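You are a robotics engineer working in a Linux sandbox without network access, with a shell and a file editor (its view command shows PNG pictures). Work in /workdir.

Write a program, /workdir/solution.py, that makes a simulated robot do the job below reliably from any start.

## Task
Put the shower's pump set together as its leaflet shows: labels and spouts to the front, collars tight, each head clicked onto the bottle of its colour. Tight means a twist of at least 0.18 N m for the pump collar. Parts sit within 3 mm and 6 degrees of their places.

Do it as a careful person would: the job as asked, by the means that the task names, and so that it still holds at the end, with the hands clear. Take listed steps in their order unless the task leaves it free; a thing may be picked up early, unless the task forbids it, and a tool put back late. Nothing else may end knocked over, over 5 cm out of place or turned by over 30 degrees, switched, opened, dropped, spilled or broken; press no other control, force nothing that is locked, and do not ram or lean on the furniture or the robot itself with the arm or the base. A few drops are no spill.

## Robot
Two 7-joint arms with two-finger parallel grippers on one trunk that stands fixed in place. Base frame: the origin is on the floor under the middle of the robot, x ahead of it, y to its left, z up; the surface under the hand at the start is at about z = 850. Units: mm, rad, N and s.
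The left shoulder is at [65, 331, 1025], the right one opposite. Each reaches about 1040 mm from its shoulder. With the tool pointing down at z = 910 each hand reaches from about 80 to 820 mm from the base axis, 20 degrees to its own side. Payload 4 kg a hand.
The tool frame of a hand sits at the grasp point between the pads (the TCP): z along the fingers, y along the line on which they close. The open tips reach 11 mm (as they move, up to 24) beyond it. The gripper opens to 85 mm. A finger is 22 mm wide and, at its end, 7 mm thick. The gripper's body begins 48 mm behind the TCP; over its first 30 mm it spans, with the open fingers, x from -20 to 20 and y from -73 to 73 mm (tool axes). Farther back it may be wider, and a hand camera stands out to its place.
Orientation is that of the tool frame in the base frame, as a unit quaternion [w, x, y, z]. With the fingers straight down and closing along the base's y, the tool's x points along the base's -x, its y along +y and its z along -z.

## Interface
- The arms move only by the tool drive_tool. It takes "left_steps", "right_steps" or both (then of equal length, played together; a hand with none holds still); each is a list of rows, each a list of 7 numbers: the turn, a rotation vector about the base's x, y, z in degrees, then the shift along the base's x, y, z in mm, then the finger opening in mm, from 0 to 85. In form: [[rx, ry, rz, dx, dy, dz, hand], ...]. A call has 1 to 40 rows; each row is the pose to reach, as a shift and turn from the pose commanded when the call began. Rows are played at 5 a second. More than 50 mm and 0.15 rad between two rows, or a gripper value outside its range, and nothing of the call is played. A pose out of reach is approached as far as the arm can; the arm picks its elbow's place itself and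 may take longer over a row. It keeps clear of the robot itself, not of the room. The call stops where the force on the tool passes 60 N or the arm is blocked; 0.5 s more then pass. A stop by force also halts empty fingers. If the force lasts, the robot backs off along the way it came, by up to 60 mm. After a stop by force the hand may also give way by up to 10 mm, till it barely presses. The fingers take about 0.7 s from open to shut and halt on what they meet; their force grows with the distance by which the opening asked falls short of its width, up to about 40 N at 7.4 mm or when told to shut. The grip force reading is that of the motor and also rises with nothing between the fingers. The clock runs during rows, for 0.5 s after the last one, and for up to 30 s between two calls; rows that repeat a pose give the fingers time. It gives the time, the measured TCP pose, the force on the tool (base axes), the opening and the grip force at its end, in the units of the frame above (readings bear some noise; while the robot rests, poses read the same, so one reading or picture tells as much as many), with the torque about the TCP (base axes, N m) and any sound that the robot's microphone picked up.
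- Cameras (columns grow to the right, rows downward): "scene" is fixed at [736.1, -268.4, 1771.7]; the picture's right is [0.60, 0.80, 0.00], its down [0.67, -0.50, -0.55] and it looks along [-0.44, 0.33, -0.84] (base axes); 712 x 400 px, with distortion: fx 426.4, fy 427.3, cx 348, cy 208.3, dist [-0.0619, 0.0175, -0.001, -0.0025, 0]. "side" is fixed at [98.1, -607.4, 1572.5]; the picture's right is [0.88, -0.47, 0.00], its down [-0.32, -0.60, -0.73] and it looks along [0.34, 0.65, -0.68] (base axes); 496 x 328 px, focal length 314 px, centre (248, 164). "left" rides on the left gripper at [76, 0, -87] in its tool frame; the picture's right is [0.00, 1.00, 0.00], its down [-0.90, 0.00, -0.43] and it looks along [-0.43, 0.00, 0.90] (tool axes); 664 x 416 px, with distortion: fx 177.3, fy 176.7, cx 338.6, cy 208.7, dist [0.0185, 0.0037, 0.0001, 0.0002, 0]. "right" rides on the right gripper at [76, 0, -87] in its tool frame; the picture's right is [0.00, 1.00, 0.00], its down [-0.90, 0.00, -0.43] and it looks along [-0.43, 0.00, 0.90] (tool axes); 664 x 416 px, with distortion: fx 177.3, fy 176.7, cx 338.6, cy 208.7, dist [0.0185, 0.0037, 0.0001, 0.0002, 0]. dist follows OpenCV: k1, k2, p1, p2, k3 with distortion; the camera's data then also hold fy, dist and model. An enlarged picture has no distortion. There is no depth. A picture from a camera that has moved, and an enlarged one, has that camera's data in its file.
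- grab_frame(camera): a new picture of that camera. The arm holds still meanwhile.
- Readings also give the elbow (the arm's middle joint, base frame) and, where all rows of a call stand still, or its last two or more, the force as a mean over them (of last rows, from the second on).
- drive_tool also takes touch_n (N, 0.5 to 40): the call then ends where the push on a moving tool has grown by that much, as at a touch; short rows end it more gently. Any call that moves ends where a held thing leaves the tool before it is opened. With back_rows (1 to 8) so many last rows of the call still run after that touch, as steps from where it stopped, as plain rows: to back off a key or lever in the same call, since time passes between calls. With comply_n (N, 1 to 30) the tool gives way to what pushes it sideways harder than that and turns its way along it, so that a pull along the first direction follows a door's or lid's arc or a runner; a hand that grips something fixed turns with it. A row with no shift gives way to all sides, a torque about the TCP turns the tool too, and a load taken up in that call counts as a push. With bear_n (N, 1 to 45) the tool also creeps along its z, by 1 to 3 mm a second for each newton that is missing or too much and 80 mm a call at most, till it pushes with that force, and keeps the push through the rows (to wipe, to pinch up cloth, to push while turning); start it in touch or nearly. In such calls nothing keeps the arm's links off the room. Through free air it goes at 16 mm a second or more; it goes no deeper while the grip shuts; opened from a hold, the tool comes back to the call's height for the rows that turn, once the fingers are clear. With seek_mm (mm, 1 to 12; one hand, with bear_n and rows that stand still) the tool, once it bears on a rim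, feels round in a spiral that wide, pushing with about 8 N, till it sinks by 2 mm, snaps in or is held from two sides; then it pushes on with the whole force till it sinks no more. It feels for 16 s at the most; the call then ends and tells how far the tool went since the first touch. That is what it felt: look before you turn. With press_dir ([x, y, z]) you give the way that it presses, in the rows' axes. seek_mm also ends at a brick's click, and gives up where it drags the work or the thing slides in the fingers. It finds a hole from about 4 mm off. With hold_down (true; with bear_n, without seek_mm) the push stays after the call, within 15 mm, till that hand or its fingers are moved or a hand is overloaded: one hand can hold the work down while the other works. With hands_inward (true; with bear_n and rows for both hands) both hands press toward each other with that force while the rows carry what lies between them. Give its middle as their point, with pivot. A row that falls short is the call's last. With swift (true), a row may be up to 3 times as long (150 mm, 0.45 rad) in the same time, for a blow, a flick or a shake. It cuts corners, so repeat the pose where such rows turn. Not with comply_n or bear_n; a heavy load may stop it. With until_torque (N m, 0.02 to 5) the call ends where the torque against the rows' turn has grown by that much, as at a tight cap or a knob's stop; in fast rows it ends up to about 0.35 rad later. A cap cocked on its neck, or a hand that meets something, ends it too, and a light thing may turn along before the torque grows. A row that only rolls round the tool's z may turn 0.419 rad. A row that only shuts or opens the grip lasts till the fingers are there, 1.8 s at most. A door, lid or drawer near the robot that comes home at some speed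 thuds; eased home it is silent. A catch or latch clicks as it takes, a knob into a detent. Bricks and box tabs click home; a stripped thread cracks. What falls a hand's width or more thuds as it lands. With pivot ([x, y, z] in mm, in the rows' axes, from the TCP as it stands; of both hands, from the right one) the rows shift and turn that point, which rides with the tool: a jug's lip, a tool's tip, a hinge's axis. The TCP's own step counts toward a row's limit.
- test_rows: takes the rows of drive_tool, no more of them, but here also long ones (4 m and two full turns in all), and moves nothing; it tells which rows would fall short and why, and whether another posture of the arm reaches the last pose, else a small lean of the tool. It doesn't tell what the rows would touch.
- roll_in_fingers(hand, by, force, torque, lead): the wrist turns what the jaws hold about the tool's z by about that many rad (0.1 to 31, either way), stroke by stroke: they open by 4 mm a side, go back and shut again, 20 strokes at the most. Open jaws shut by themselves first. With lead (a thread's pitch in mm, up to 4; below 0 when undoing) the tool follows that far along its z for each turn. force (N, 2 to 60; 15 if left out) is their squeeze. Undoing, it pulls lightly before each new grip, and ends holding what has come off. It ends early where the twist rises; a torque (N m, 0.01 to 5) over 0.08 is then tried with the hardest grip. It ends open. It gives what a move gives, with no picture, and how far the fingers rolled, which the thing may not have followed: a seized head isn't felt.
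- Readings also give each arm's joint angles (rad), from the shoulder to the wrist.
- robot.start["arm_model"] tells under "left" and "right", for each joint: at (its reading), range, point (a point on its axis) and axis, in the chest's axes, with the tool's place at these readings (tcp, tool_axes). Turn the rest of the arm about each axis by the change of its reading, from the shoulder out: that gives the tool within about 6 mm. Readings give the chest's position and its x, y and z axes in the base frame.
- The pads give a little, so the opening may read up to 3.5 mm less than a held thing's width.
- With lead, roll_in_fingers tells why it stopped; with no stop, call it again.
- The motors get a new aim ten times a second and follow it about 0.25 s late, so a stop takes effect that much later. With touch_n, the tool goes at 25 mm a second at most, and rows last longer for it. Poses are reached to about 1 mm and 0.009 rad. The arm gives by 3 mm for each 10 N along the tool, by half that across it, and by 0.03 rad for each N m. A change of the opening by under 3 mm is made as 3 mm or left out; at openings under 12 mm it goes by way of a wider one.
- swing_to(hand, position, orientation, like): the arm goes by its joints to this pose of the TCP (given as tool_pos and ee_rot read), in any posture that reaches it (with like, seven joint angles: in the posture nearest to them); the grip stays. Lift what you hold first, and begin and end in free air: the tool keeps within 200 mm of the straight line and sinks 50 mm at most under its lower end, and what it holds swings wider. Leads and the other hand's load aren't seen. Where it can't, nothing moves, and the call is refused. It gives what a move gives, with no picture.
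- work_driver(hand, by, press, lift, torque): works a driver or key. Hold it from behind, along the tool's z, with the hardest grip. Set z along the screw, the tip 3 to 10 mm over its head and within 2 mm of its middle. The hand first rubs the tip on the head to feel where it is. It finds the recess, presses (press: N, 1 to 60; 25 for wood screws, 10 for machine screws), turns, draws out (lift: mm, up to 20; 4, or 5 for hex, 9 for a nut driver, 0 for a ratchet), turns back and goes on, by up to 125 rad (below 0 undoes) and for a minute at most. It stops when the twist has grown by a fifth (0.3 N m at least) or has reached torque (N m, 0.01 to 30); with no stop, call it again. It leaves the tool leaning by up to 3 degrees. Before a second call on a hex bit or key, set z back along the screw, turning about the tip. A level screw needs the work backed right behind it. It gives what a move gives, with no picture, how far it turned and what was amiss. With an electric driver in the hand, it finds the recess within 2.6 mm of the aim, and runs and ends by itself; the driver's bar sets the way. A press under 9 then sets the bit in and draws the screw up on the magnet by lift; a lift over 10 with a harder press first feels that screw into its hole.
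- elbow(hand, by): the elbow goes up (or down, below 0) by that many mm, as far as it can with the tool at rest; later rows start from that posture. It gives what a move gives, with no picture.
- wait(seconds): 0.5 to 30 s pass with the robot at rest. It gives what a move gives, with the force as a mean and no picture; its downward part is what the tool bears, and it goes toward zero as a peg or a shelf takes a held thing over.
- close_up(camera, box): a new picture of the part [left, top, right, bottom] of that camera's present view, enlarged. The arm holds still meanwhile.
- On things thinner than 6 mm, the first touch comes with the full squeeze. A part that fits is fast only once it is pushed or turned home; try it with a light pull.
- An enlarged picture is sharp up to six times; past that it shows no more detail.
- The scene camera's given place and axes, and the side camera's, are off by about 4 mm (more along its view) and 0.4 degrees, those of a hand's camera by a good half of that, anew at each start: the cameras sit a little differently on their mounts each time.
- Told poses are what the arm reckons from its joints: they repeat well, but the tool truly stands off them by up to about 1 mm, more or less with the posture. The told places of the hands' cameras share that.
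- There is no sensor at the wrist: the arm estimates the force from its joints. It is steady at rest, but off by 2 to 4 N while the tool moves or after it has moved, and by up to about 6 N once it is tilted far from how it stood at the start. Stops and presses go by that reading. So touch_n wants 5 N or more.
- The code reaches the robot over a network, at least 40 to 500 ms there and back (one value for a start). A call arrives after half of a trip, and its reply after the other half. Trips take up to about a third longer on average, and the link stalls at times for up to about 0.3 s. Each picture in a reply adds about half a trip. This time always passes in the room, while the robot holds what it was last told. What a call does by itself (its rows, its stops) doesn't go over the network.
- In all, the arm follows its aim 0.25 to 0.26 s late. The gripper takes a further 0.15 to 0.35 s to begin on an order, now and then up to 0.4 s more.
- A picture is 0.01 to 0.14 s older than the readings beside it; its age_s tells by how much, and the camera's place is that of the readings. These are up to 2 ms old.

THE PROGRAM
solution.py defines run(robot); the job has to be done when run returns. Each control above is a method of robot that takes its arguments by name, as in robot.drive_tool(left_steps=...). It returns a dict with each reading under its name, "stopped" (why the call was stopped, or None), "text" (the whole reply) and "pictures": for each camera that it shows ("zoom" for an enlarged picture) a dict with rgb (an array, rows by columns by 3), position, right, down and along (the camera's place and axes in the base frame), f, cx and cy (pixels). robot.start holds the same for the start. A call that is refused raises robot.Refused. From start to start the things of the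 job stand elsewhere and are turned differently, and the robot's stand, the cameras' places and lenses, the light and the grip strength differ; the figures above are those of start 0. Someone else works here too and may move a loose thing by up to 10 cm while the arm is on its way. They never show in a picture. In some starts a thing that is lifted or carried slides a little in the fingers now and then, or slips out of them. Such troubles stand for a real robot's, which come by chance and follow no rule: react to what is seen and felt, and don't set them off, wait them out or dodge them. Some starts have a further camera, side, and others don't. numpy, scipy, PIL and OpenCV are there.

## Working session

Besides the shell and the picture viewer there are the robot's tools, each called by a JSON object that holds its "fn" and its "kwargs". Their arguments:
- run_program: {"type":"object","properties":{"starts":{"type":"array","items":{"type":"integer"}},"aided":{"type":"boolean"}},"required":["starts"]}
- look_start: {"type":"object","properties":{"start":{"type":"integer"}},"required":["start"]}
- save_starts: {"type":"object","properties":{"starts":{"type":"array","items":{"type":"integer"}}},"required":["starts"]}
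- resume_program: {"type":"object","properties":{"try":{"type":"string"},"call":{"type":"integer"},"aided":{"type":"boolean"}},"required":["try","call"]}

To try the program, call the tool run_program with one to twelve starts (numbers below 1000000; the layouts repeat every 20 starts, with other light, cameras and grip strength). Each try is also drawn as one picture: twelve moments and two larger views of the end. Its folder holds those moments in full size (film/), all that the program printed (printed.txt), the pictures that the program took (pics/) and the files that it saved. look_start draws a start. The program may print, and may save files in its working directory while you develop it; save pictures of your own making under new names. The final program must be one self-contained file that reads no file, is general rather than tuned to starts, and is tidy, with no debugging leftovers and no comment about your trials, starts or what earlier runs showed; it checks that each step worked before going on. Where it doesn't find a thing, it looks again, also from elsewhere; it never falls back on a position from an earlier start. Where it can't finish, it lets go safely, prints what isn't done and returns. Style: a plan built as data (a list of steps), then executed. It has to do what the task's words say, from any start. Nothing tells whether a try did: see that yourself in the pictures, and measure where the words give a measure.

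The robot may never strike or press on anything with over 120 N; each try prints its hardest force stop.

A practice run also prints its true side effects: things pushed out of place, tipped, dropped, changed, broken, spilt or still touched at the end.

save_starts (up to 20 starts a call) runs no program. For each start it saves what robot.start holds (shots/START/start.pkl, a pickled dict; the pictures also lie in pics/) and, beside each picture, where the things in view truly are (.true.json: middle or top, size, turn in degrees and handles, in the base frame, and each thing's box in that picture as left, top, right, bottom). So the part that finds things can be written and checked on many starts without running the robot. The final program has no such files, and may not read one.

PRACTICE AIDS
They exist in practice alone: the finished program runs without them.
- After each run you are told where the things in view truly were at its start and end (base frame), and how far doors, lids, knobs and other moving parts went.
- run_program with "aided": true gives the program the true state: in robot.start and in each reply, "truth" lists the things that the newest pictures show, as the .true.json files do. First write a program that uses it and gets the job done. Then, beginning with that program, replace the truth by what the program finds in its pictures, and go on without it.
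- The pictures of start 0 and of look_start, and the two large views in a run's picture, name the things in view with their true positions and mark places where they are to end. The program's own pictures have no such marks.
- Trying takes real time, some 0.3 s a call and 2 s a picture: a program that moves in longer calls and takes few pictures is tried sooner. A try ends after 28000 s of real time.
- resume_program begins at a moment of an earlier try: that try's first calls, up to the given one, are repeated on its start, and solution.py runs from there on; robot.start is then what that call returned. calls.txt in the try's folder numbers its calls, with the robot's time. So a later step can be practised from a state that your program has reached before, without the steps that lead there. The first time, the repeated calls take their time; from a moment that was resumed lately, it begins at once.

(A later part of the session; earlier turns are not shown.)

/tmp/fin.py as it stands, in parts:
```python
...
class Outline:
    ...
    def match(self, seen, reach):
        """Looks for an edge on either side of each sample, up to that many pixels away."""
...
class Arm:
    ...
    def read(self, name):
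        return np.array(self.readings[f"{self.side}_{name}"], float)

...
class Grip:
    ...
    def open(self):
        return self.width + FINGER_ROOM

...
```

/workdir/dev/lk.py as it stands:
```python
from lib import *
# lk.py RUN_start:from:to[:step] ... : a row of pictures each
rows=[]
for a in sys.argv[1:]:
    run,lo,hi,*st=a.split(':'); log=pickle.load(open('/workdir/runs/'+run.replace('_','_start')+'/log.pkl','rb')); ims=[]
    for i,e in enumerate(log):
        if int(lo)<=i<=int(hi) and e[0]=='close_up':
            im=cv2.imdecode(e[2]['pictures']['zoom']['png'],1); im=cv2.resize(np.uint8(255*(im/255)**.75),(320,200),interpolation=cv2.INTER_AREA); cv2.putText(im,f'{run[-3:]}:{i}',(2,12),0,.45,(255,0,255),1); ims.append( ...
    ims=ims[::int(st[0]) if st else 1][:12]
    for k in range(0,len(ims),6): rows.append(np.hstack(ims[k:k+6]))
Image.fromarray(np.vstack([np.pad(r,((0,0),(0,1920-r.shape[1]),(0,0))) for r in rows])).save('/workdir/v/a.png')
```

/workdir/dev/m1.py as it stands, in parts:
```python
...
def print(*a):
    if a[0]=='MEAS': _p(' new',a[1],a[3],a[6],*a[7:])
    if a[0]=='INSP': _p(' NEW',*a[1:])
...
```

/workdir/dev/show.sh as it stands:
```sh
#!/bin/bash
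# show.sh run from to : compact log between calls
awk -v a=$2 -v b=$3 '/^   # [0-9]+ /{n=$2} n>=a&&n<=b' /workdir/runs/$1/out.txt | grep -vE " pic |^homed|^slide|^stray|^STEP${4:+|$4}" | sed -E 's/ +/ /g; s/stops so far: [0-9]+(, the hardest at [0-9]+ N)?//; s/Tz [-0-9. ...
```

```bash
cd /workdir && f(){ awk -v a=$2 -v b=$3 '/^   # [0-9]+ /{n=$2} n>=a&&n<=b&&/^(DROP|RAKE|REST|grasp|EXAM|TRUTH|Could|sweep|PICK|RESULT)/{print n, $0}' runs/049_start$1/out.txt | sed -E 's/ +/ /g; s/array//g; s/Could not yet trial .* bottle://' | cut -c1-150; }; echo 307; f 307 238 325; f 307 496 680; echo 318; f 318 142 225; f 318 381 700
```

```text
307
238 DROP collar 0.54 [ 356.93 -9.83 1036.57] lean [-0.17 0.13] yaw -90.2
239  FORCED DROP.
260 EXAM collar [355.35 -23.82 867.7 ] lean [-0.03 -0.04] yaw -1.8 0.85
260 TRUTH (([354., -24., 878.]), 0) err (([1.43, 0.18, 0.2 ]), 0)
260 grasp right 42.7 9 [ 4.4 0. 25.41] lean [-0. 15.] yaw -0.0
265  the right arm fell short of its goal.
285 EXAM collar [355.22 -23.74 867.84] lean [-0.5 -0.23] yaw -4.0 0.88
285 TRUTH (([354., -24., 878.]), 0) err (([1.27, 0.35, 0.34]), 1)
285 grasp right 42.9 9 [ 4.4 0. 25.41] lean [-0. 15.] yaw -0.0
289 PICK collar [354.56 -24.04 867.82] lean [-0.44 -0.26] yaw -5.9 moved [-0.66 -0.3 -0.02] 0.95
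292  the right hand was held up on its way.
312 EXAM collar [355.19 -23.46 867.73] lean [-0.03 -0.17] yaw -11.2 0.81
312 TRUTH (([354., -24., 878.]), 0) err (([1.25, 0.53, 0.23]), 0)
312 grasp right 43.0 9 [ 4.4 0. 25.41] lean [-0. 15.] yaw -0.0
316 PICK collar [354.51 -24.01 867.71] lean [-0.06 -0.22] yaw -7.5 moved [-0.69 -0.55 -0.02] 0.96
319  the right hand was held up on its way.
496 DROP orange head 0.6 [ 353.43 -90.65 1036.37] lean [ 0.12 -0.16] yaw 56.5
497  FORCED DROP.
517 EXAM orange head [367.58 -7.52 893.91] lean [-41.91 -88.98] yaw 163.5 1.04
517 TRUTH None err None
517 sweep [382.86 15.54 919.02] lean [-0. 0.] yaw -15.0 [-14.24 -53.13] [2] [real 4722 cpu 1285]
523  the orange head had to be pushed clear first.
543 EXAM orange head [362.56 -17.46 885.68] lean [ -58.25 -106.55] yaw 100.4 1.0
543 TRUTH None err None
543 grasp right 54.2 9 [ 5.59 -10.86 -3.75] lean [121.12 62.38] yaw 117.2
547 PICK orange head [362.22 -18.03 885.66] lean [ -59.75 -105.7 ] yaw 99.5 moved [-0.34 -0.57 -0.02] 0.92
550  the right hand was held up on its way.
570 EXAM orange head [362.75 -16.85 885.8 ] lean [ -60.77 -106.09] yaw 100.3 1.03
570 TRUTH None err None
570 RAKE orange head [346.81 -21.25 887.39] [real 5042 cpu 1414]
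570 grasp left 0.2 95 [ 0. 0. 108.73] lean [-0. 0.] yaw 0.0
575 PICK brush [272.19 359.88 854.67] lean [ 0.1 -0.14] yaw 3.0 moved [ 0.56 0.05 -0. ] 0.73
588 REST brush [272.19 359.88 854.67] lean [ 0.1 -0.14] yaw 3.0 [real 5125 cpu 1416]
595  the fingers cannot get at the orange head.
619 EXAM orange head [362.87 -16.81 885.67] lean [ -59.85 -105.66] yaw 98.9 1.05
619 TRUTH None err None
619 RAKE orange head [346.95 -21.14 887.59] [real 5286 cpu 1483]
643 EXAM brush [271.78 359.62 854.69] lean [ 0.08 -0.04] yaw -0.0 0.72
643 TRUTH (([272., 360., 908.]), 0) err (([-0.26, -0.45, -1.31]), 0)
643 grasp left 0.2 95 [ 0. 0. 108.73] lean [-0. 0.] yaw 0.0
646 PICK brush [271.75 359.56 854.69] lean [0.06 0.07] yaw 3.0 moved [-0.04 -0.06 -0. ] 0.72
661 REST brush [271.75 359.56 854.69] lean [0.06 0.07] yaw 3.0 [real 5484 cpu 1521]
668  the fingers cannot get at the orange head.
318
142 DROP collar 0.92 [ 522.63 -60.44 1036.35] lean [ 0.16 -0.23] yaw -0.1
143  FORCED DROP.
169 EXAM collar [536.8 -93. 908.09] lean [100.1 0.39] yaw 91.4 0.92
169 TRUTH (([ 473., -293., 865.]), 0) err (([ 63.84, 189.68, 41.16]), 100)
169 grasp right 46.0 6 [-17.71 -0.06 2.85] lean [ 0.37 -100.1 ] yaw -179.8
174  the right hand was held up on its way.
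192 EXAM collar [536.57 -93.07 908.53] lean [99.56 0.42] yaw 91.1 0.92
192 TRUTH (([ 473., -293., 865.]), 0) err (([ 63.61, 189.59, 41.7 ]), 100)
192 grasp right 45.9 6 [-17.74 -0.04 3.01] lean [ 0.24 -99.56] yaw -179.9
197  the right hand was held up on its way.
218 EXAM collar [536.61 -92.9 908.63] lean [100.02 -0.02] yaw 85.2 0.9
218 TRUTH (([ 473., -293., 865.]), 0) err (([ 63.61, 189.77, 41.72]), 100)
218 grasp right 46.1 6 [-17.71 0.26 2.87] lean [ -1.45 -100.01] yaw -0.8
223  the right hand was held up on its way.
381 DROP orange head 0.86 [ 524.1 -15.12 1036.29] lean [-0.11 -0.16] yaw -91.0
382  FORCED DROP.
398 EXAM orange head [ 635.26 -139.15 849.22] lean [0. 0.] yaw 163.6 0.35
398 TRUTH None err None
409 EXAM orange head [519.03 -57.62 991.73] lean [99.69 6.42] yaw 21.1 0.61
409 TRUTH None err None
448 EXAM orange head [ 623.07 -137.21 860.22] lean [-2.75 89.96] yaw 1.8 0.35
448 TRUTH None err None
457 EXAM orange head [519.35 -55.77 991.81] lean [101.92 10.56] yaw 28.3 0.58
457 TRUTH None err None
485 EXAM orange head [ 556.14 -360.57 854.22] lean [0. 0.] yaw -99.7 0.64
485 TRUTH None err None
498 RAKE orange head [ 510.11 -14.95 1045.26] [real 3927 cpu 1017]
498 grasp left 0.6 95 [ 0. 0. 108.73] lean [-0. 0.] yaw 0.0
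501 PICK brush [372.08 259.61 854.22] lean [0.42 0.13] yaw -3.2 moved [-0. -0.26 -0. ] 0.71
517  the left arm fell short of its goal.
517 REST brush [372.08 259.61 854.22] lean [0.42 0.13] yaw -3.2 [real 3997 cpu 1018]
537 EXAM orange head [ 627.29 -133.49 860.04] lean [38.14 81.52] yaw -25.1 0.35
537 TRUTH None err None
603 EXAM orange head [ 556.05 -360.54 854.22] lean [0. 0.] yaw -99.7 0.63
603 TRUTH None err None
616 RAKE orange head [ 510.11 -14.95 1045.26] [real 4477 cpu 1159]
640 EXAM brush [372.86 259.87 854.22] lean [ 0. -0.] yaw 0.4 0.7
640 TRUTH (([372., 261., 908.]), 0) err False
649 EXAM brush [373.05 260.03 854.22] lean [ 0. -0.] yaw 9.8 0.67
649 TRUTH (([372., 261., 908.]), 0) err False
672 EXAM brush [372.89 259.77 854.22] lean [0. 0.] yaw -9.4 0.83
672 TRUTH (([372., 261., 908.]), 0) err (([ 0.89, -1.23, -1.78]), 0)
672 grasp left 0.7 95 [ -0. 0. 108.73] lean [-0. -0.] yaw 15.0
675 PICK brush [372.56 260.07 854.22] lean [0.26 0.04] yaw -7.3 moved [-0.33 0.3 -0. ] 0.67
691  the left arm fell short of its goal.
691 REST brush [372.56 260.07 854.22] lean [0.26 0.04] yaw -7.3 [real 4831 cpu 1253]
```

```bash
cd /workdir && dev/show.sh 049_start318 501 517; dev/show.sh 049_start318 169 174; dev/show.sh 049_start307 260 265;  dev/show.sh 049_start307 288 292; cat src/20_shapes.py | sed -n 1,126p
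```

```text
PICK brush [372.08 259.61 854.22] lean [0.42 0.13] yaw -3.2 moved [-0. -0.26 -0. ] 0.71
 # 502 l {8} [372.2, 257.9, 963.1] F [-0.7, -0.5, -0.1] op 30.5 0.1  
 # 503 l [372.3, 258.4, 963.3] F [-0.4, -0.7, -0.6] op 19.9 21.4  
 # 504 l [372.5, 258.0, 1008.6] F [-0.2, -1.4, -1.6] op 19.9 21.9  
 # 505 l [371.7, 259.0, 1116.2] F [-0.3, -0.7, -0.9] op 19.9 22.1  
 # 506 l [445.5, -26.8, 1115.0] F [-0.4, -0.8, -0.5] op 19.6 21.4  
 # 507 l {7} [445.7, -26.7, 1004.0] F [-0.5, -0.6, -0.2] op 19.6 21.0  
 # 508 l {10} [574.5, -29.2, 1004.2] F [-0.4, -0.3, 0.7] op 19.6 21.7  
 # 509 l [574.3, -29.1, 1048.7] F [-0.4, -1.2, -1.5] op 19.6 21.2  
 # 510 l [565.0, -22.2, 1114.6] F [-0.1, -0.3, -0.1] op 19.6 22.1  
 # 511 l [443.5, -102.6, 1116.0] F [-0.1, -0.2, -0.8] op 19.6 21.4  
 # 512 l {7} [443.7, -102.8, 1004.2] F [0.0, 0.1, 0.8] op 19.6 21.5  
 # 513 l {10} [573.0, -104.5, 1004.4] F [-0.5, -0.7, -0.6] op 19.6 21.5  
 # 514 l [572.2, -104.3, 1015.4] F [0.2, -0.1, -1.3] op 19.6 21.3  left hand out of reach, approached as far as the arm can: row 2 (row 2: joint 4 at 
 # 515 l [572.3, -104.4, 1017.6] F [0.2, -0.8, -0.7] op 19.6 21.7  left hand out of reach, approached as far as the arm can: row 1 (row 1: joint 4 at 
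 # 516 l [572.2, -104.3, 1017.7] F [0.1, -0.6, -0.5] op 19.6 22.0  
 # 517 l [554.6, -88.7, 1113.4] F [-1.1, -0.4, -0.4] op 19.6 21.7  
Could not yet trial the orange head of the orange bottle: the left arm fell short of its goal.
REST brush [372.08 259.61 854.22] lean [0.42 0.13] yaw -3.2 [real 3997 cpu 1018]
EXAM collar [536.8 -93. 908.09] lean [100.1 0.39] yaw 91.4 0.92
TRUTH (array([ 473., -293., 865.]), 0) err (array([ 63.84, 189.68, 41.16]), 100)
FOUND collar [536.8 -93. 908.09] lean [100.1 0.39] yaw 91.4
grasp right 46.0 6 [-17.71 -0.06 2.85] lean [ 0.37 -100.1 ] yaw -179.8
 # 170 r [537.1, -98.5, 1032.0] F [0.8, 1.6, 0.3] op 42.0 0.1  
 # 171 r [536.7, -99.0, 1010.0] F [0.0, 0.9, 0.2] op 42.0 0.0  
 # 172 r {8} [537.4, -99.1, 987.8] F [-0.9, -0.2, 1.6] op 42.0 0.1   7 : touch
 # 173 r {8} [537.4, -99.1, 987.8] F [-1.1, 0.0, 1.0] op 42.0 0.0   4 : touch
 # 174 r [536.8, -99.2, 1031.8] F [-1.3, 0.4, 0.0] op 42.0 0.1  
Could not yet trial the collar of the green bottle: the right hand was held up on its way.
EXAM collar [355.35 -23.82 867.7 ] lean [-0.03 -0.04] yaw -1.8 0.85
TRUTH (array([354., -24., 878.]), 0) err (array([1.43, 0.18, 0.2 ]), 0)
FOUND collar [355.35 -23.82 867.7 ] lean [-0.03 -0.04] yaw -1.8
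grasp right 42.7 9 [ 4.4 0. 25.41] lean [-0. 15.] yaw -0.0
 # 261 r [360.4, -23.8, 1031.5] F [-0.8, -0.9, 0.6] op 41.6 0.0  
 # 262 r [359.7, -22.4, 983.9] F [-0.6, 0.7, 12.5] op 42.4 3.0  
 # 263 r [361.8, -21.1, 982.8] F [-0.6, 4.5, 19.7] op 43.2 5.4  
 # 264 r [359.4, -25.6, 1021.9] F [-0.7, 0.2, -1.8] op 41.6 0.0  
 # 265 r [362.3, -20.7, 1031.9] F [-1.4, -0.7, -1.3] op 41.6 0.1  
Could not yet trial the collar of the green bottle: the right arm fell short of its goal.
 # 288 r {8} [359.4, -23.7, 933.4] F [-0.6, -0.4, 0.1] op 42.1 0.0  
PICK collar [354.56 -24.04 867.82] lean [-0.44 -0.26] yaw -5.9 moved [-0.66 -0.3 -0.02] 0.95
 # 290 r {8} [359.7, -23.4, 912.6] F [-0.4, 0.4, 1.1] op 42.1 0.0   7 : touch
 # 291 r {8} [359.1, -23.5, 912.6] F [-1.0, -0.2, 0.9] op 42.1 0.1   4 : touch
 # 292 r [358.7, -23.8, 1032.2] F [-0.4, -0.6, -0.2] op 42.1 0.0  
Could not yet trial the collar of the green bottle: the right hand was held up on its way.
# ---------------------------------------------------------------------------
# The shapes of the kit. Each origin is the middle of the foot; the front is -y.
# ---------------------------------------------------------------------------

POCKETS = {"orange": (-76, 24), "green": (0, 24), "blue": (76, 24)}
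FUNNEL_SOCKET, BRUSH_SOCKET = (-40, -34), (45, -34)
ALLEYS = (-38, 38)
CADDY_FLOOR, TRAY_FLOOR, NOMINAL_TABLE = 18.0, 5.0, 850.0


def post(x, y, low, high, radius):
    return Rod((x, y, low), (x, y, high), radius)


def caddy_shape():
    solids, edges = [Block((-120, -60, 0), (120, 60, 16), 2)], []
    for (x, y), top, outer, inner in ((FUNNEL_SOCKET, 40, 10.3, 4.9), (BRUSH_SOCKET, 44, 11.8, 6.4)):
        solids.append(post(x, y, 16, top, outer))
        edges += [ring(top, outer, x, y), ring(top, inner, x, y)]
    for x, y in POCKETS.values():
        edges += [rectangle(x, y, 41.7, half, half) for half in (26.85, 32.7)]
        for side in (-1, 1):
            solids.append(Block((x + side * 26.85, y - 32.7, 16), (x + side * 32.7, y + 32.7, 41.7)))
            solids.append(Block((x - 32.7, y + side * 26.85, 16), (x + 32.7, y + side * 32.7, 41.7)))
    return Shape(solids, edges, tolerance=0.1)


def tray_shape(holders):
    solids = [Block((-125, -130, 0), (125, 130, TRAY_FLOOR))]
    for side in (-1, 1):
        solids.append(Block((side * 122, -130, 0), (side * 125, 130, 9)))
        solids.append(Block((-125, side * 127, 0), (125, side * 130, 9)))
    solids += [post(x, y, TRAY_FLOOR, top, radius) for x, y, top, radius in holders]
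    rims = [ring(top, radius, x, y, 3.0) for x, y, top, radius in holders]
    return Shape(solids, [rectangle(0, 0, z, 124.8, 129.8, 5.0) for z in (0, 9)] + rims)


def tip_of(opening):
    """How far the finger tips reach beyond the TCP; they swing on links of 57.5 mm."""
    return np.sqrt(57.5**2 - (opening / 2 - 5.7) ** 2) - 33.6


@functools.lru_cache(maxsize=64)
def gripper_shape(opening):
    """The hand in its tool frame: palm, wrist, plug, camera and both fingers."""
    tip, y = tip_of(opening), opening / 2 - 0.1
    solids = [
        Block((-20, -43, -102), (20, 43, -48)),
        Rod(-200, -101, 39),
        Block((-57, -16, -120), (-28, 16, -82)),
        Block((38, -8, -127), (70, 8, -100)),
        Block((63, -15, -116), (98, 15, -82)),
        Block((30, -47, -170), (80, 47, -143)),
    ]
    edges = []
    for s in (-1, 1):
        solids += [
            Block((-11, s * y, tip - 37.5), (11, s * (y + 6.7), tip)),
            Block((-7.5, s * (y + 6), tip - 38), (7.5, s * (y + 13.8), tip - 5)),
            Block((-17, s * (y + 2), tip - 56), (17, s * (y + 16), tip - 37)),
            Block((-19.5, s * 8, -50), (19.5, s * (y + 16), tip - 56)),
            Rod((0, s * (y + 26), tip - 48), (0, s * (58 + y / 6), -62 - y / 2), 10),
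        ]
        edges += [
            line((-10.5, s * y, tip - 8), (-10.5, s * y, tip - 28)),
            line((11, s * (y + 1.5), tip - 2.95), (11, s * (y + 6), tip - 2.95), step=0.25),
            line((11, s * (y + 6.7), tip - 3), (11, s * (y + 6.7), tip - 20)),
            line((11, s * (y + 1.58), tip - 4), (11, s * (y + 1.58), tip - 28)),
        ]
    return Shape(solids, edges, outlined=False, tolerance=0.0)


CADDY = caddy_shape()
CADDY_WOOD = Shape(CADDY.solids[1:])
SMALL_PARTS_TRAY = tray_shape(
    [(-42, y, 13, 9.8) for y in (92, 37, -18)]
    + [(-92, y, 11, 9.8) for y in (92, 38, -16)]
    + [(95, y, 11, 3.6) for y in (89, 21, -47)]
)
TALL_PARTS_TRAY = tray_shape(
    [(-1, y, 35, 6.3) for y in (-90, -28, 34)] + [(-80, -68.5, 26, 7), (-79, 20.5, 32, 9)]
)
LEAFLET_LEAN = turn(y=30.5)
LEAFLET = Shape(
    [Placed(Block((0, -212, 0), (6, 212, 303)), LEAFLET_LEAN)],
    [polygon(carry(LEAFLET_LEAN, [(0, -212, 0), (0, 212, 0), (0, 212, 303), (0, -212, 303)]), 6.0)],
    outlined=False,
)
BOTTLE = Shape(
    [Block((-25.85, -25.85, 0), (25.85, 25.85, 97.6), 5.7), Rod(97.6, 113.5, 12.4)],
    [ring(113.5, 12.3, step=2), ring(113.5, 9.6, step=2), ring(97.8, 12.7, step=2)],
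)
BARREL = Shape(
    [Rod(108.1, 110.1, 12.1), Rod(69.5, 108.1, 9), Rod(62, 69.5, 2.6, 9), Rod(0, 62, 2.6)],
    [ring(110.1, 12.1), ring(108.1, 12.1), ring(110.1, 6.55), ring(69.5, 9), ring(0, 2.6)],
)
SPRING = Shape(
    [Rod(0.5, 21.2, 5.85)],
    [ring(0.5, 5.85), ring(21.2, 5.85, step=0.6), ring(21.2, 4.85, step=0.6)],
    hints=[(-0.7, ring(z, 5.5, step=0.6)) for z in (-2.5, 24.2)] + [(0.5, ring(z, 5.85)) for z in span(3, 19, 2)],
)
PISTON = Shape(
    [Rod(0, 0.8, 5.3, 6.05), Rod(0.8, 10, 6.05), Rod(10, 43.1, 4.1), Rod(43.1, 44, 4.1, 3.35)],
    [ring(0.8, 6.05, step=0.8), ring(10, 6.05, step=0.8), ring(43.1, 4.1), ring(44, 3.35, step=0.5)],
)
COLLAR = Shape(
    [Rod(0, 13.6, 15.9), Rod(13.6, 16.9, 15.9, 15), Rod(16.9, 21, 15, 7.6)],
    [ring(0, 15.9), ring(0, 13), ring(16.9, 15), ring(21, 4.75, step=0.6)],
)
HEAD = Shape(
    [
        Rod(0, 16.5, 11),
        Rod(16.5, 18, 11, 9.5),
        Rod((0, -8, 13), (0, -30, 12), 3.8, 3.7),
        Rod((0, -30, 12), (0, -37.3, 8), 3.7, 3.3),
    ],
    [ring(0, 11), ring(0, 4.7, step=0.6), ring(16.5, 11), ring(18, 9.5)],
)
FUNNEL = Shape(
    [Rod(46, 55.7, 21.1), Rod(25.5, 46, 4.2, 21.1), Rod(0, 25.5, 4.2)],
    [ring(55.7, 21.1), ring(55.7, 18.4), ring(46, 21.1), ring(0, 4.2)],
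)
BRUSH = Shape(
    [Rod(71, 104, 10.35), Rod(58, 71, 1.2), Rod(0, 58, 5.9)],
    [ring(104, 10.25), ring(71, 10.35), ring(58, 5.9), ring(0, 5.9)],
)
```

```bash
cd /workdir/dev && rm -f ../v/*.png && python lk.py 049_318:398:460:3 049_307:510:570:3 049_304:1100:1150:3
```

```text
(no output)
```

View /workdir/v/a.png

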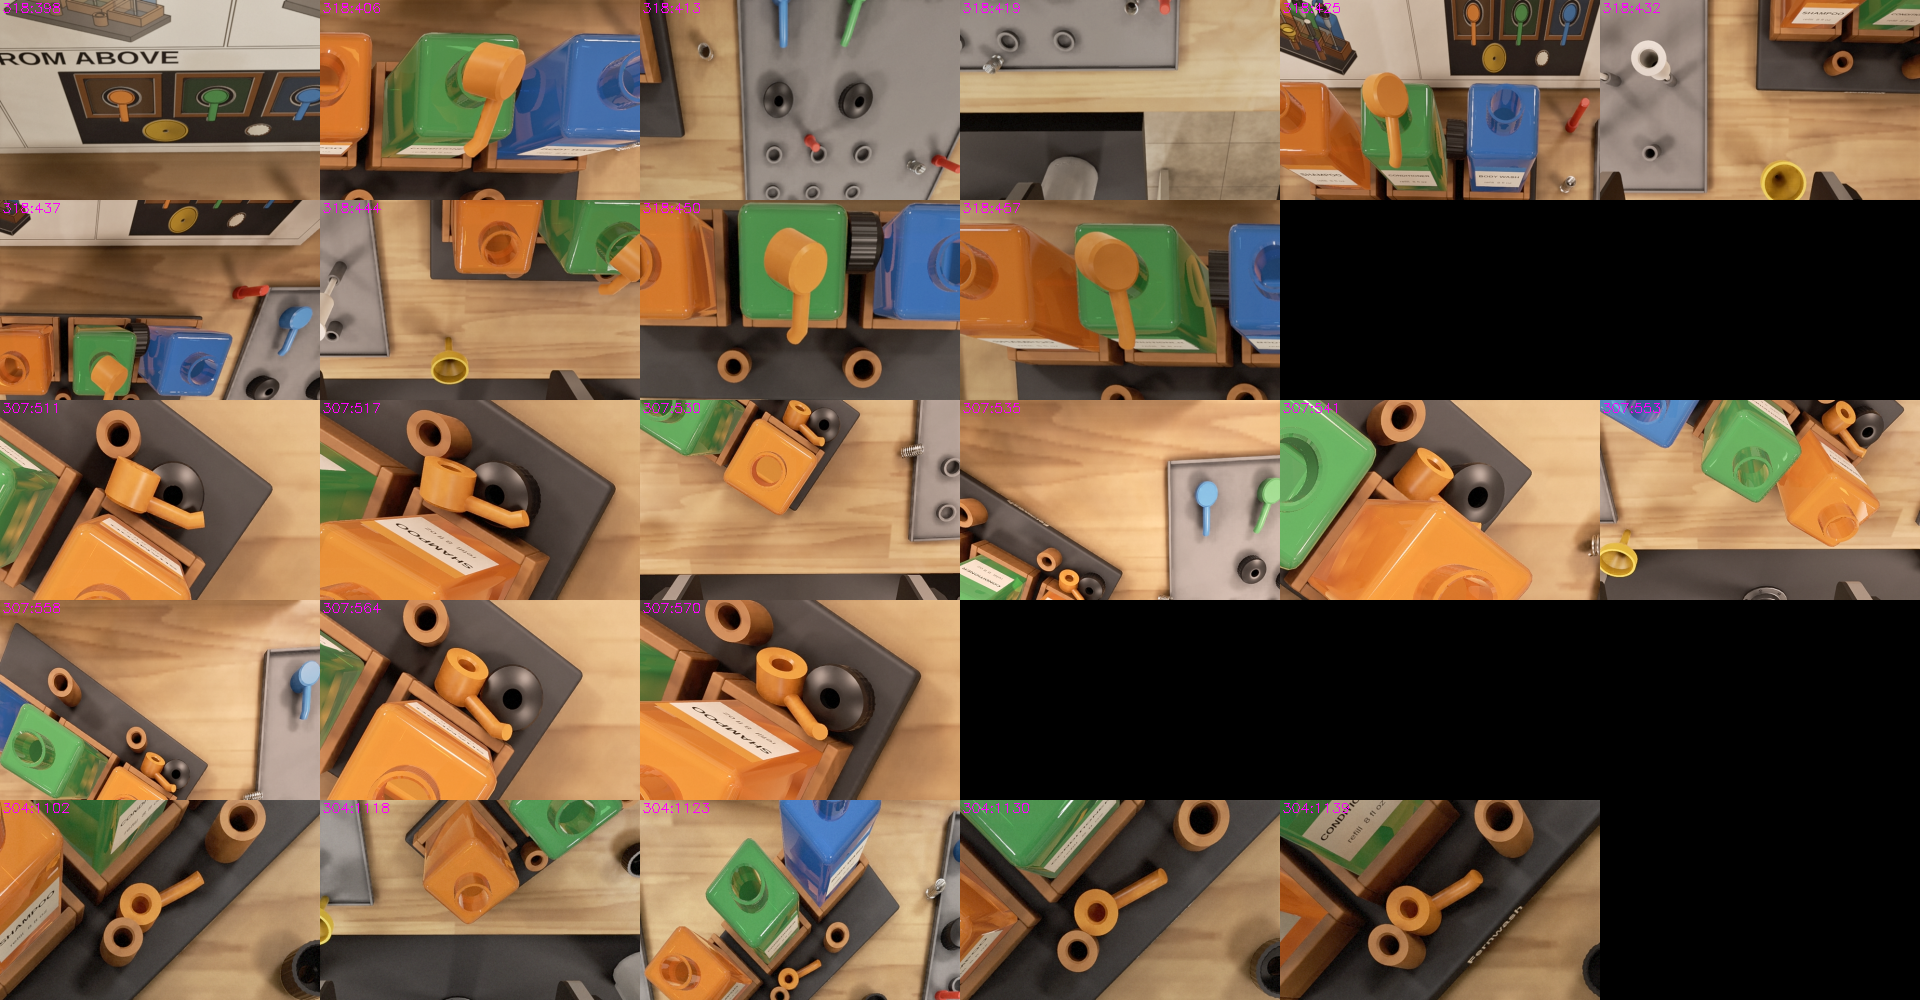

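```bash
cd /workdir && cat > dev/gs.py <<'E'
import glob,re,collections
R=[]
for d in sorted(glob.glob('/workdir/runs/04[0-9]*')):
    try: L=open(d+'/out.txt').read().split('\n')
    except: continue
    for i,l in enumerate(L):
        if m:=re.match(r'grasp (\w+) ([\d.]+)',l):
            c=float(m[2]); res='ok'; name=''
            for k in L[i+1:i+16]:
                if k.startswith('PICK'): name=k.split('[')[0][5:]
                if k.startswith(('grasp','DROP','REST','pass','MEAS','RESULT')): break
                if k.startswith('Could not'): res=k.split(':')[1][:40] if 'cannot be passed' not in k else 'ok'; break
            if c>20: R.append((c,d[-12:],name,res))
for lo,hi in((20,25),(25,30),(30,35),(35,40),(40,45),(45,50),(50,99)):
    S=[r for r in R if lo<r[0]<=hi]; print(lo,hi,len(S),'ok',sum(r[3]=='ok' for r in S),[ (r[0],r[1][:3]+r[1][-3:],r[2].split()[-1:]) for r in S if r[3]=='ok' and lo>=30])
E
python dev/gs.py; f(){ awk -v a=$2 -v b=$3 '/^   # [0-9]+ /{n=$2} n>=a&&n<=b&&/^(DROP|RAKE|REST|grasp|EXAM|TRUTH|Could|sweep|PICK|RESULT)/{print n, $0}' runs/049_start$1/out.txt | sed -E 's/ +/ /g; s/array//g; s/Could not yet trial .* bottle://' | grep -v "TRUTH None" | cut -c1-150; }; echo 304; f 304 243 720; f 304 1080 1190; dev/show.sh 049_start304 1108 1115; echo 235; f 235 361 643; f 235 795 1010; echo 311; f 311 137 310
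```

```text
20 25 9 ok 7 []
25 30 2 ok 1 []
30 35 0 ok 0 []
35 40 12 ok 0 []
40 45 31 ok 3 [(42.5, '040110', ['spring']), (40.5, '041135', ['piston']), (40.2, '041137', ['piston'])]
45 50 22 ok 0 []
50 99 14 ok 0 []
304
243 DROP collar 0.8 [ 412.32 -78.73 1037.18] lean [0.04 0.16] yaw -179.7
244  FORCED DROP.
272 EXAM collar [360.11 -56.48 884.05] lean [62.63 64.63] yaw -44.1 0.84
272 TRUTH (([ 413., -255., 865.]), 0) err (([-45.35, 191.21, 18.96]), 90)
272 grasp left 43.7 6 [-13.55 -11.29 1.34] lean [ 52.5 -90.93] yaw -150.0
278 PICK collar [359.76 -57.02 884.06] lean [63.16 64.18] yaw 135.7 moved [-0.35 -0.54 0.01] 0.93
281  the left hand was held up on its way.
313 EXAM collar [358.9 -55.9 885.5] lean [65.4 71.03] yaw 138.7 0.65
313 TRUTH (([ 413., -255., 865.]), 0) err False
322 EXAM collar [399.15 -17.81 907.45] lean [-74.93 -67.6 ] yaw -49.7 0.22
322 TRUTH (([ 413., -255., 865.]), 0) err False
371 EXAM collar [368.26 -61.36 889.15] lean [0. 0.02] yaw 172.7 0.54
371 TRUTH (([ 413., -255., 865.]), 0) err False
400 EXAM collar [360.28 -56.54 883.87] lean [63.2 64.08] yaw -44.6 0.82
400 TRUTH (([ 413., -255., 865.]), 0) err (([-45.24, 191.09, 18.96]), 90)
400 grasp left 51.7 6 [13.55 11.29 1.34] lean [-52.5 90.93] yaw 30.0
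405 PICK collar [359.81 -56.82 883.89] lean [63.23 64.08] yaw -44.3 moved [-0.47 -0.28 0.02] 0.91
409  the left hand was held up on its way.
438 EXAM collar [359.57 -54.98 885.55] lean [65.74 71.05] yaw 133.6 0.64
438 TRUTH (([ 413., -255., 865.]), 0) err False
497 EXAM collar [360.78 -53.94 885.35] lean [65.53 69.94] yaw 141.3 0.61
497 TRUTH (([ 413., -255., 865.]), 0) err False
527 EXAM collar [406.2 -87.05 868.15] lean [-0.04 -0.05] yaw 0.0 0.27
527 TRUTH (([ 413., -255., 865.]), 0) err False
553 RAKE collar [367.76 -63.91 883.96] [real 4257 cpu 1052]
553 grasp left 0.2 95 [ 0. 0. 108.73] lean [-0. 0.] yaw 0.0
556 PICK brush [321.86 260.18 855.08] lean [0.15 0.15] yaw 3.2 moved [-0.14 0.2 -0. ] 0.77
569 REST brush [321.86 260.18 855.08] lean [0.15 0.15] yaw 3.2 [real 4330 cpu 1054]
575  the left hand was held up on its way.
575 REST brush [370.97 241.07 855.17] lean [0.15 0.15] yaw 3.2 [real 4355 cpu 1055]
677 RAKE collar [367.76 -63.91 883.96] [real 4990 cpu 1324]
697 EXAM brush [370.42 240.97 855.17] lean [0.24 0.34] yaw 0.0 1.17
697 TRUTH (([371., 241., 908.]), 1) err (([-0.28, -0.25, -0.83]), 0)
697 grasp left 0.2 95 [ 0. 0. 108.73] lean [-0. 0.] yaw 0.0
700 PICK brush [369.95 240.96 855.17] lean [0.22 0.59] yaw -2.3 moved [-0.47 -0.01 0. ] 0.77
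713 REST brush [369.95 240.96 855.17] lean [0.22 0.59] yaw -2.3 [real 5143 cpu 1359]
720  the collar was not found.
720  FORCED END.
720  FORCED END.
720  FORCED END.
720  FORCED END.
720  FORCED END.
720 Could not trial the collar of the green bottle
720 grasp right 3.5 10 [-0. 0. 26.66] lean [-0. -0.] yaw 60.0
1080 DROP orange head 0.64 [ 380.03 -46.94 1036.88] lean [-7.36 -5.21] yaw -45.0
1081  FORCED DROP.
1109 EXAM orange head [363.05 -62.05 886.15] lean [-0.01 0.02] yaw -152.6 1.13
1109 sweep [349.24 -85.95 902.02] lean [-0. -0.] yaw 60.0 [ 17.32 -10. ] [39] [real 6910 cpu 1888]
1115  the orange head had to be pushed clear first.
1142 EXAM orange head [362.98 -61.84 886.18] lean [153.86 93.02] yaw -152.8 1.12
1142 sweep [349.14 -85.78 902.02] lean [-0. -0.] yaw 60.0 [ 17.32 -10. ] [40] [real 7066 cpu 1941]
1148  the orange head had to be pushed clear first.
1177 EXAM orange head [362.7 -61.9 886.15] lean [-0.01 0.02] yaw -152.4 1.15
1177 sweep [348.93 -85.78 902.02] lean [-0. -0.] yaw 60.0 [ 17.32 -10. ] [40] [real 7226 cpu 1993]
1183  the orange head had to be pushed clear first.
 # 1108 r [377.9, -138.0, 1089.3] F [0.5, -0.6, 1.0] op 85.2 0.1  
EXAM orange head [363.05 -62.05 886.15] lean [-0.01 0.02] yaw -152.6 1.13
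TRUTH None err None
FOUND orange head [363.05 -62.05 886.15] lean [-0.01 0.02] yaw -152.6
sweep [349.24 -85.95 902.02] lean [-0. -0.] yaw 60.0 [ 17.32 -10. ] [39] [real 6910 cpu 1888]
 # 1110 r [348.7, -85.5, 1032.6] F [0.3, -0.1, 1.3] op 0.0 30.1  
 # 1111 r [349.3, -86.0, 942.6] F [1.0, -1.6, 0.4] op 0.0 29.5  
 # 1112 r {8} [348.7, -85.5, 902.2] F [0.2, -0.6, 1.1] op 0.0 29.5  
 # 1113 r {8} [365.9, -95.8, 902.2] F [-0.4, -0.5, -0.8] op 0.0 30.0  
 # 1114 r [366.4, -95.7, 947.0] F [1.9, -0.7, 0.4] op 0.0 29.9  
 # 1115 r [366.9, -95.4, 1031.3] F [1.1, -0.9, 0.8] op 0.0 29.5  
Could not yet trial the orange head of the orange bottle: the orange head had to be pushed clear first.
235
361 DROP collar 0.71 [ 367.67 -0.26 1036.18] lean [0.06 0.1 ] yaw 45.2
362  FORCED DROP.
459 EXAM collar [269.19 357.15 870.99] lean [-0. 0.02] yaw -173.9 0.15
459 TRUTH (([ 414., -170., 865.]), 0) err False
470 EXAM collar [436.41 155.45 867.99] lean [0. 0.] yaw -2.0 0.15
470 TRUTH (([ 414., -170., 865.]), 0) err False
470 RAKE collar [ 367.75 -0.21 1046.68] [real 3547 cpu 884]
470 grasp left 0.4 95 [ 0. 0. 108.73] lean [-0. 0.] yaw 0.0
473 PICK brush [322.41 360.45 854.95] lean [ 0.35 -0.13] yaw 3.9 moved [0.79 0.06 0. ] 0.72
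486 REST brush [322.41 360.45 854.95] lean [ 0.35 -0.13] yaw 3.9 [real 3650 cpu 885]
493  the collar was not found.
596 EXAM collar [273.92 352.11 870.99] lean [-0. 0.02] yaw -172.0 0.22
596 TRUTH (([ 414., -170., 865.]), 0) err False
596 RAKE collar [ 367.75 -0.21 1046.68] [real 4597 cpu 1203]
618 EXAM brush [322.57 360.77 855.04] lean [0.53 0.07] yaw 12.6 0.87
618 TRUTH (([322., 360., 908.]), 0) err (([ 0.63, 0.29, -0.96]), 1)
618 grasp left 0.5 95 [ 0. 0. 108.73] lean [-0. 0.] yaw -15.0
621 PICK brush [323.17 360.67 855.04] lean [ 0.5 -0.23] yaw 13.6 moved [ 0.6 -0.1 0. ] 0.72
636 REST brush [323.17 360.67 855.04] lean [ 0.5 -0.23] yaw 13.6 [real 4788 cpu 1237]
643  the collar was not found.
643  FORCED END.
643  FORCED END.
643  FORCED END.
643  FORCED END.
643  FORCED END.
643  FORCED END.
643  FORCED END.
643 Could not trial the collar of the green bottle
643 grasp right 3.1 10 [ 0. 0. 26.66] lean [-0. 0.] yaw -75.0
795 DROP orange head 0.63 [ 330.31 28.58 1036.3 ] lean [ 0.06 -0. ] yaw 70.8
796  FORCED DROP.
823 EXAM orange head [ 495.48 -237.22 854.99] lean [0. 0.] yaw -99.7 0.65
826 EXAM orange head [ 495.71 -169.29 854.99] lean [0. 0.] yaw -85.2 0.65
867 EXAM orange head [400.45 308.21 964. ] lean [ 4.37 -2.25] yaw 77.8 0.11
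876 EXAM orange head [400.96 259.46 977.7 ] lean [91.68 2.46] yaw 87.6 0.17
909 EXAM orange head [ 495.52 -237.25 854.99] lean [0. 0.] yaw -99.7 0.65
921 RAKE orange head [ 343.53 24.07 1045.2 ] [real 5913 cpu 1574]
941 EXAM brush [322.08 360.63 855.05] lean [0.62 0.23] yaw 0.7 1.01
941 TRUTH (([322., 360., 908.]), 0) err (([ 0.29, 0.06, -0.95]), 1)
941 grasp left 0.5 95 [ 0. 0. 108.73] lean [-0. 0.] yaw 0.0
947 PICK brush [322.14 360.64 855.05] lean [0.67 0.39] yaw 0.7 moved [ 0.06 0.02 -0. ] 0.73
960 REST brush [322.14 360.64 855.05] lean [0.67 0.39] yaw 0.7 [real 6123 cpu 1615]
967  the orange head was not found.
994 EXAM orange head [267.69 53.15 869.78] lean [ 91.71 137.64] yaw -118.8 1.07
994 grasp right 0.9 3 [ 0.02 0.13 -16.65] lean [-176.92 31.01] yaw -99.9
999 PICK orange head [267.22 52.81 869.8 ] lean [ 92.65 137.05] yaw -119.0 moved [-0.47 -0.34 0.02] 0.9
311
137 DROP collar 0.74 [ 392.97 23.88 1037.64] lean [0.06 0.02] yaw 0.1
138  FORCED DROP.
187 EXAM collar [435.64 22.25 905.37] lean [-31.01 -94.81] yaw -19.3 0.31
187 TRUTH (([382., -25., 860.]), 0) err False
236 RAKE collar [ 393.06 23.87 1048.04] [real 1509 cpu 333]
236 grasp left 0.0 95 [ 0. 0. 108.73] lean [-0. 0.] yaw 0.0
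239 PICK brush [320.98 409.51 855.5 ] lean [0.06 0.27] yaw 0.0 moved [-0.68 1. -0. ] 0.74
252 REST brush [320.98 409.51 855.5 ] lean [0.06 0.27] yaw 0.0 [real 1609 cpu 334]
259  the collar was not found.
284 EXAM collar [380.35 -14.64 884.19] lean [-88.92 -13.89] yaw 98.9 0.19
284 TRUTH (([382., -25., 860.]), 0) err False
```

```bash
cd /workdir/dev && rm -f ../v/*.png && python lk.py 049_235:362:410:2 049_311:138:190:2
```

```text
(no output)
```

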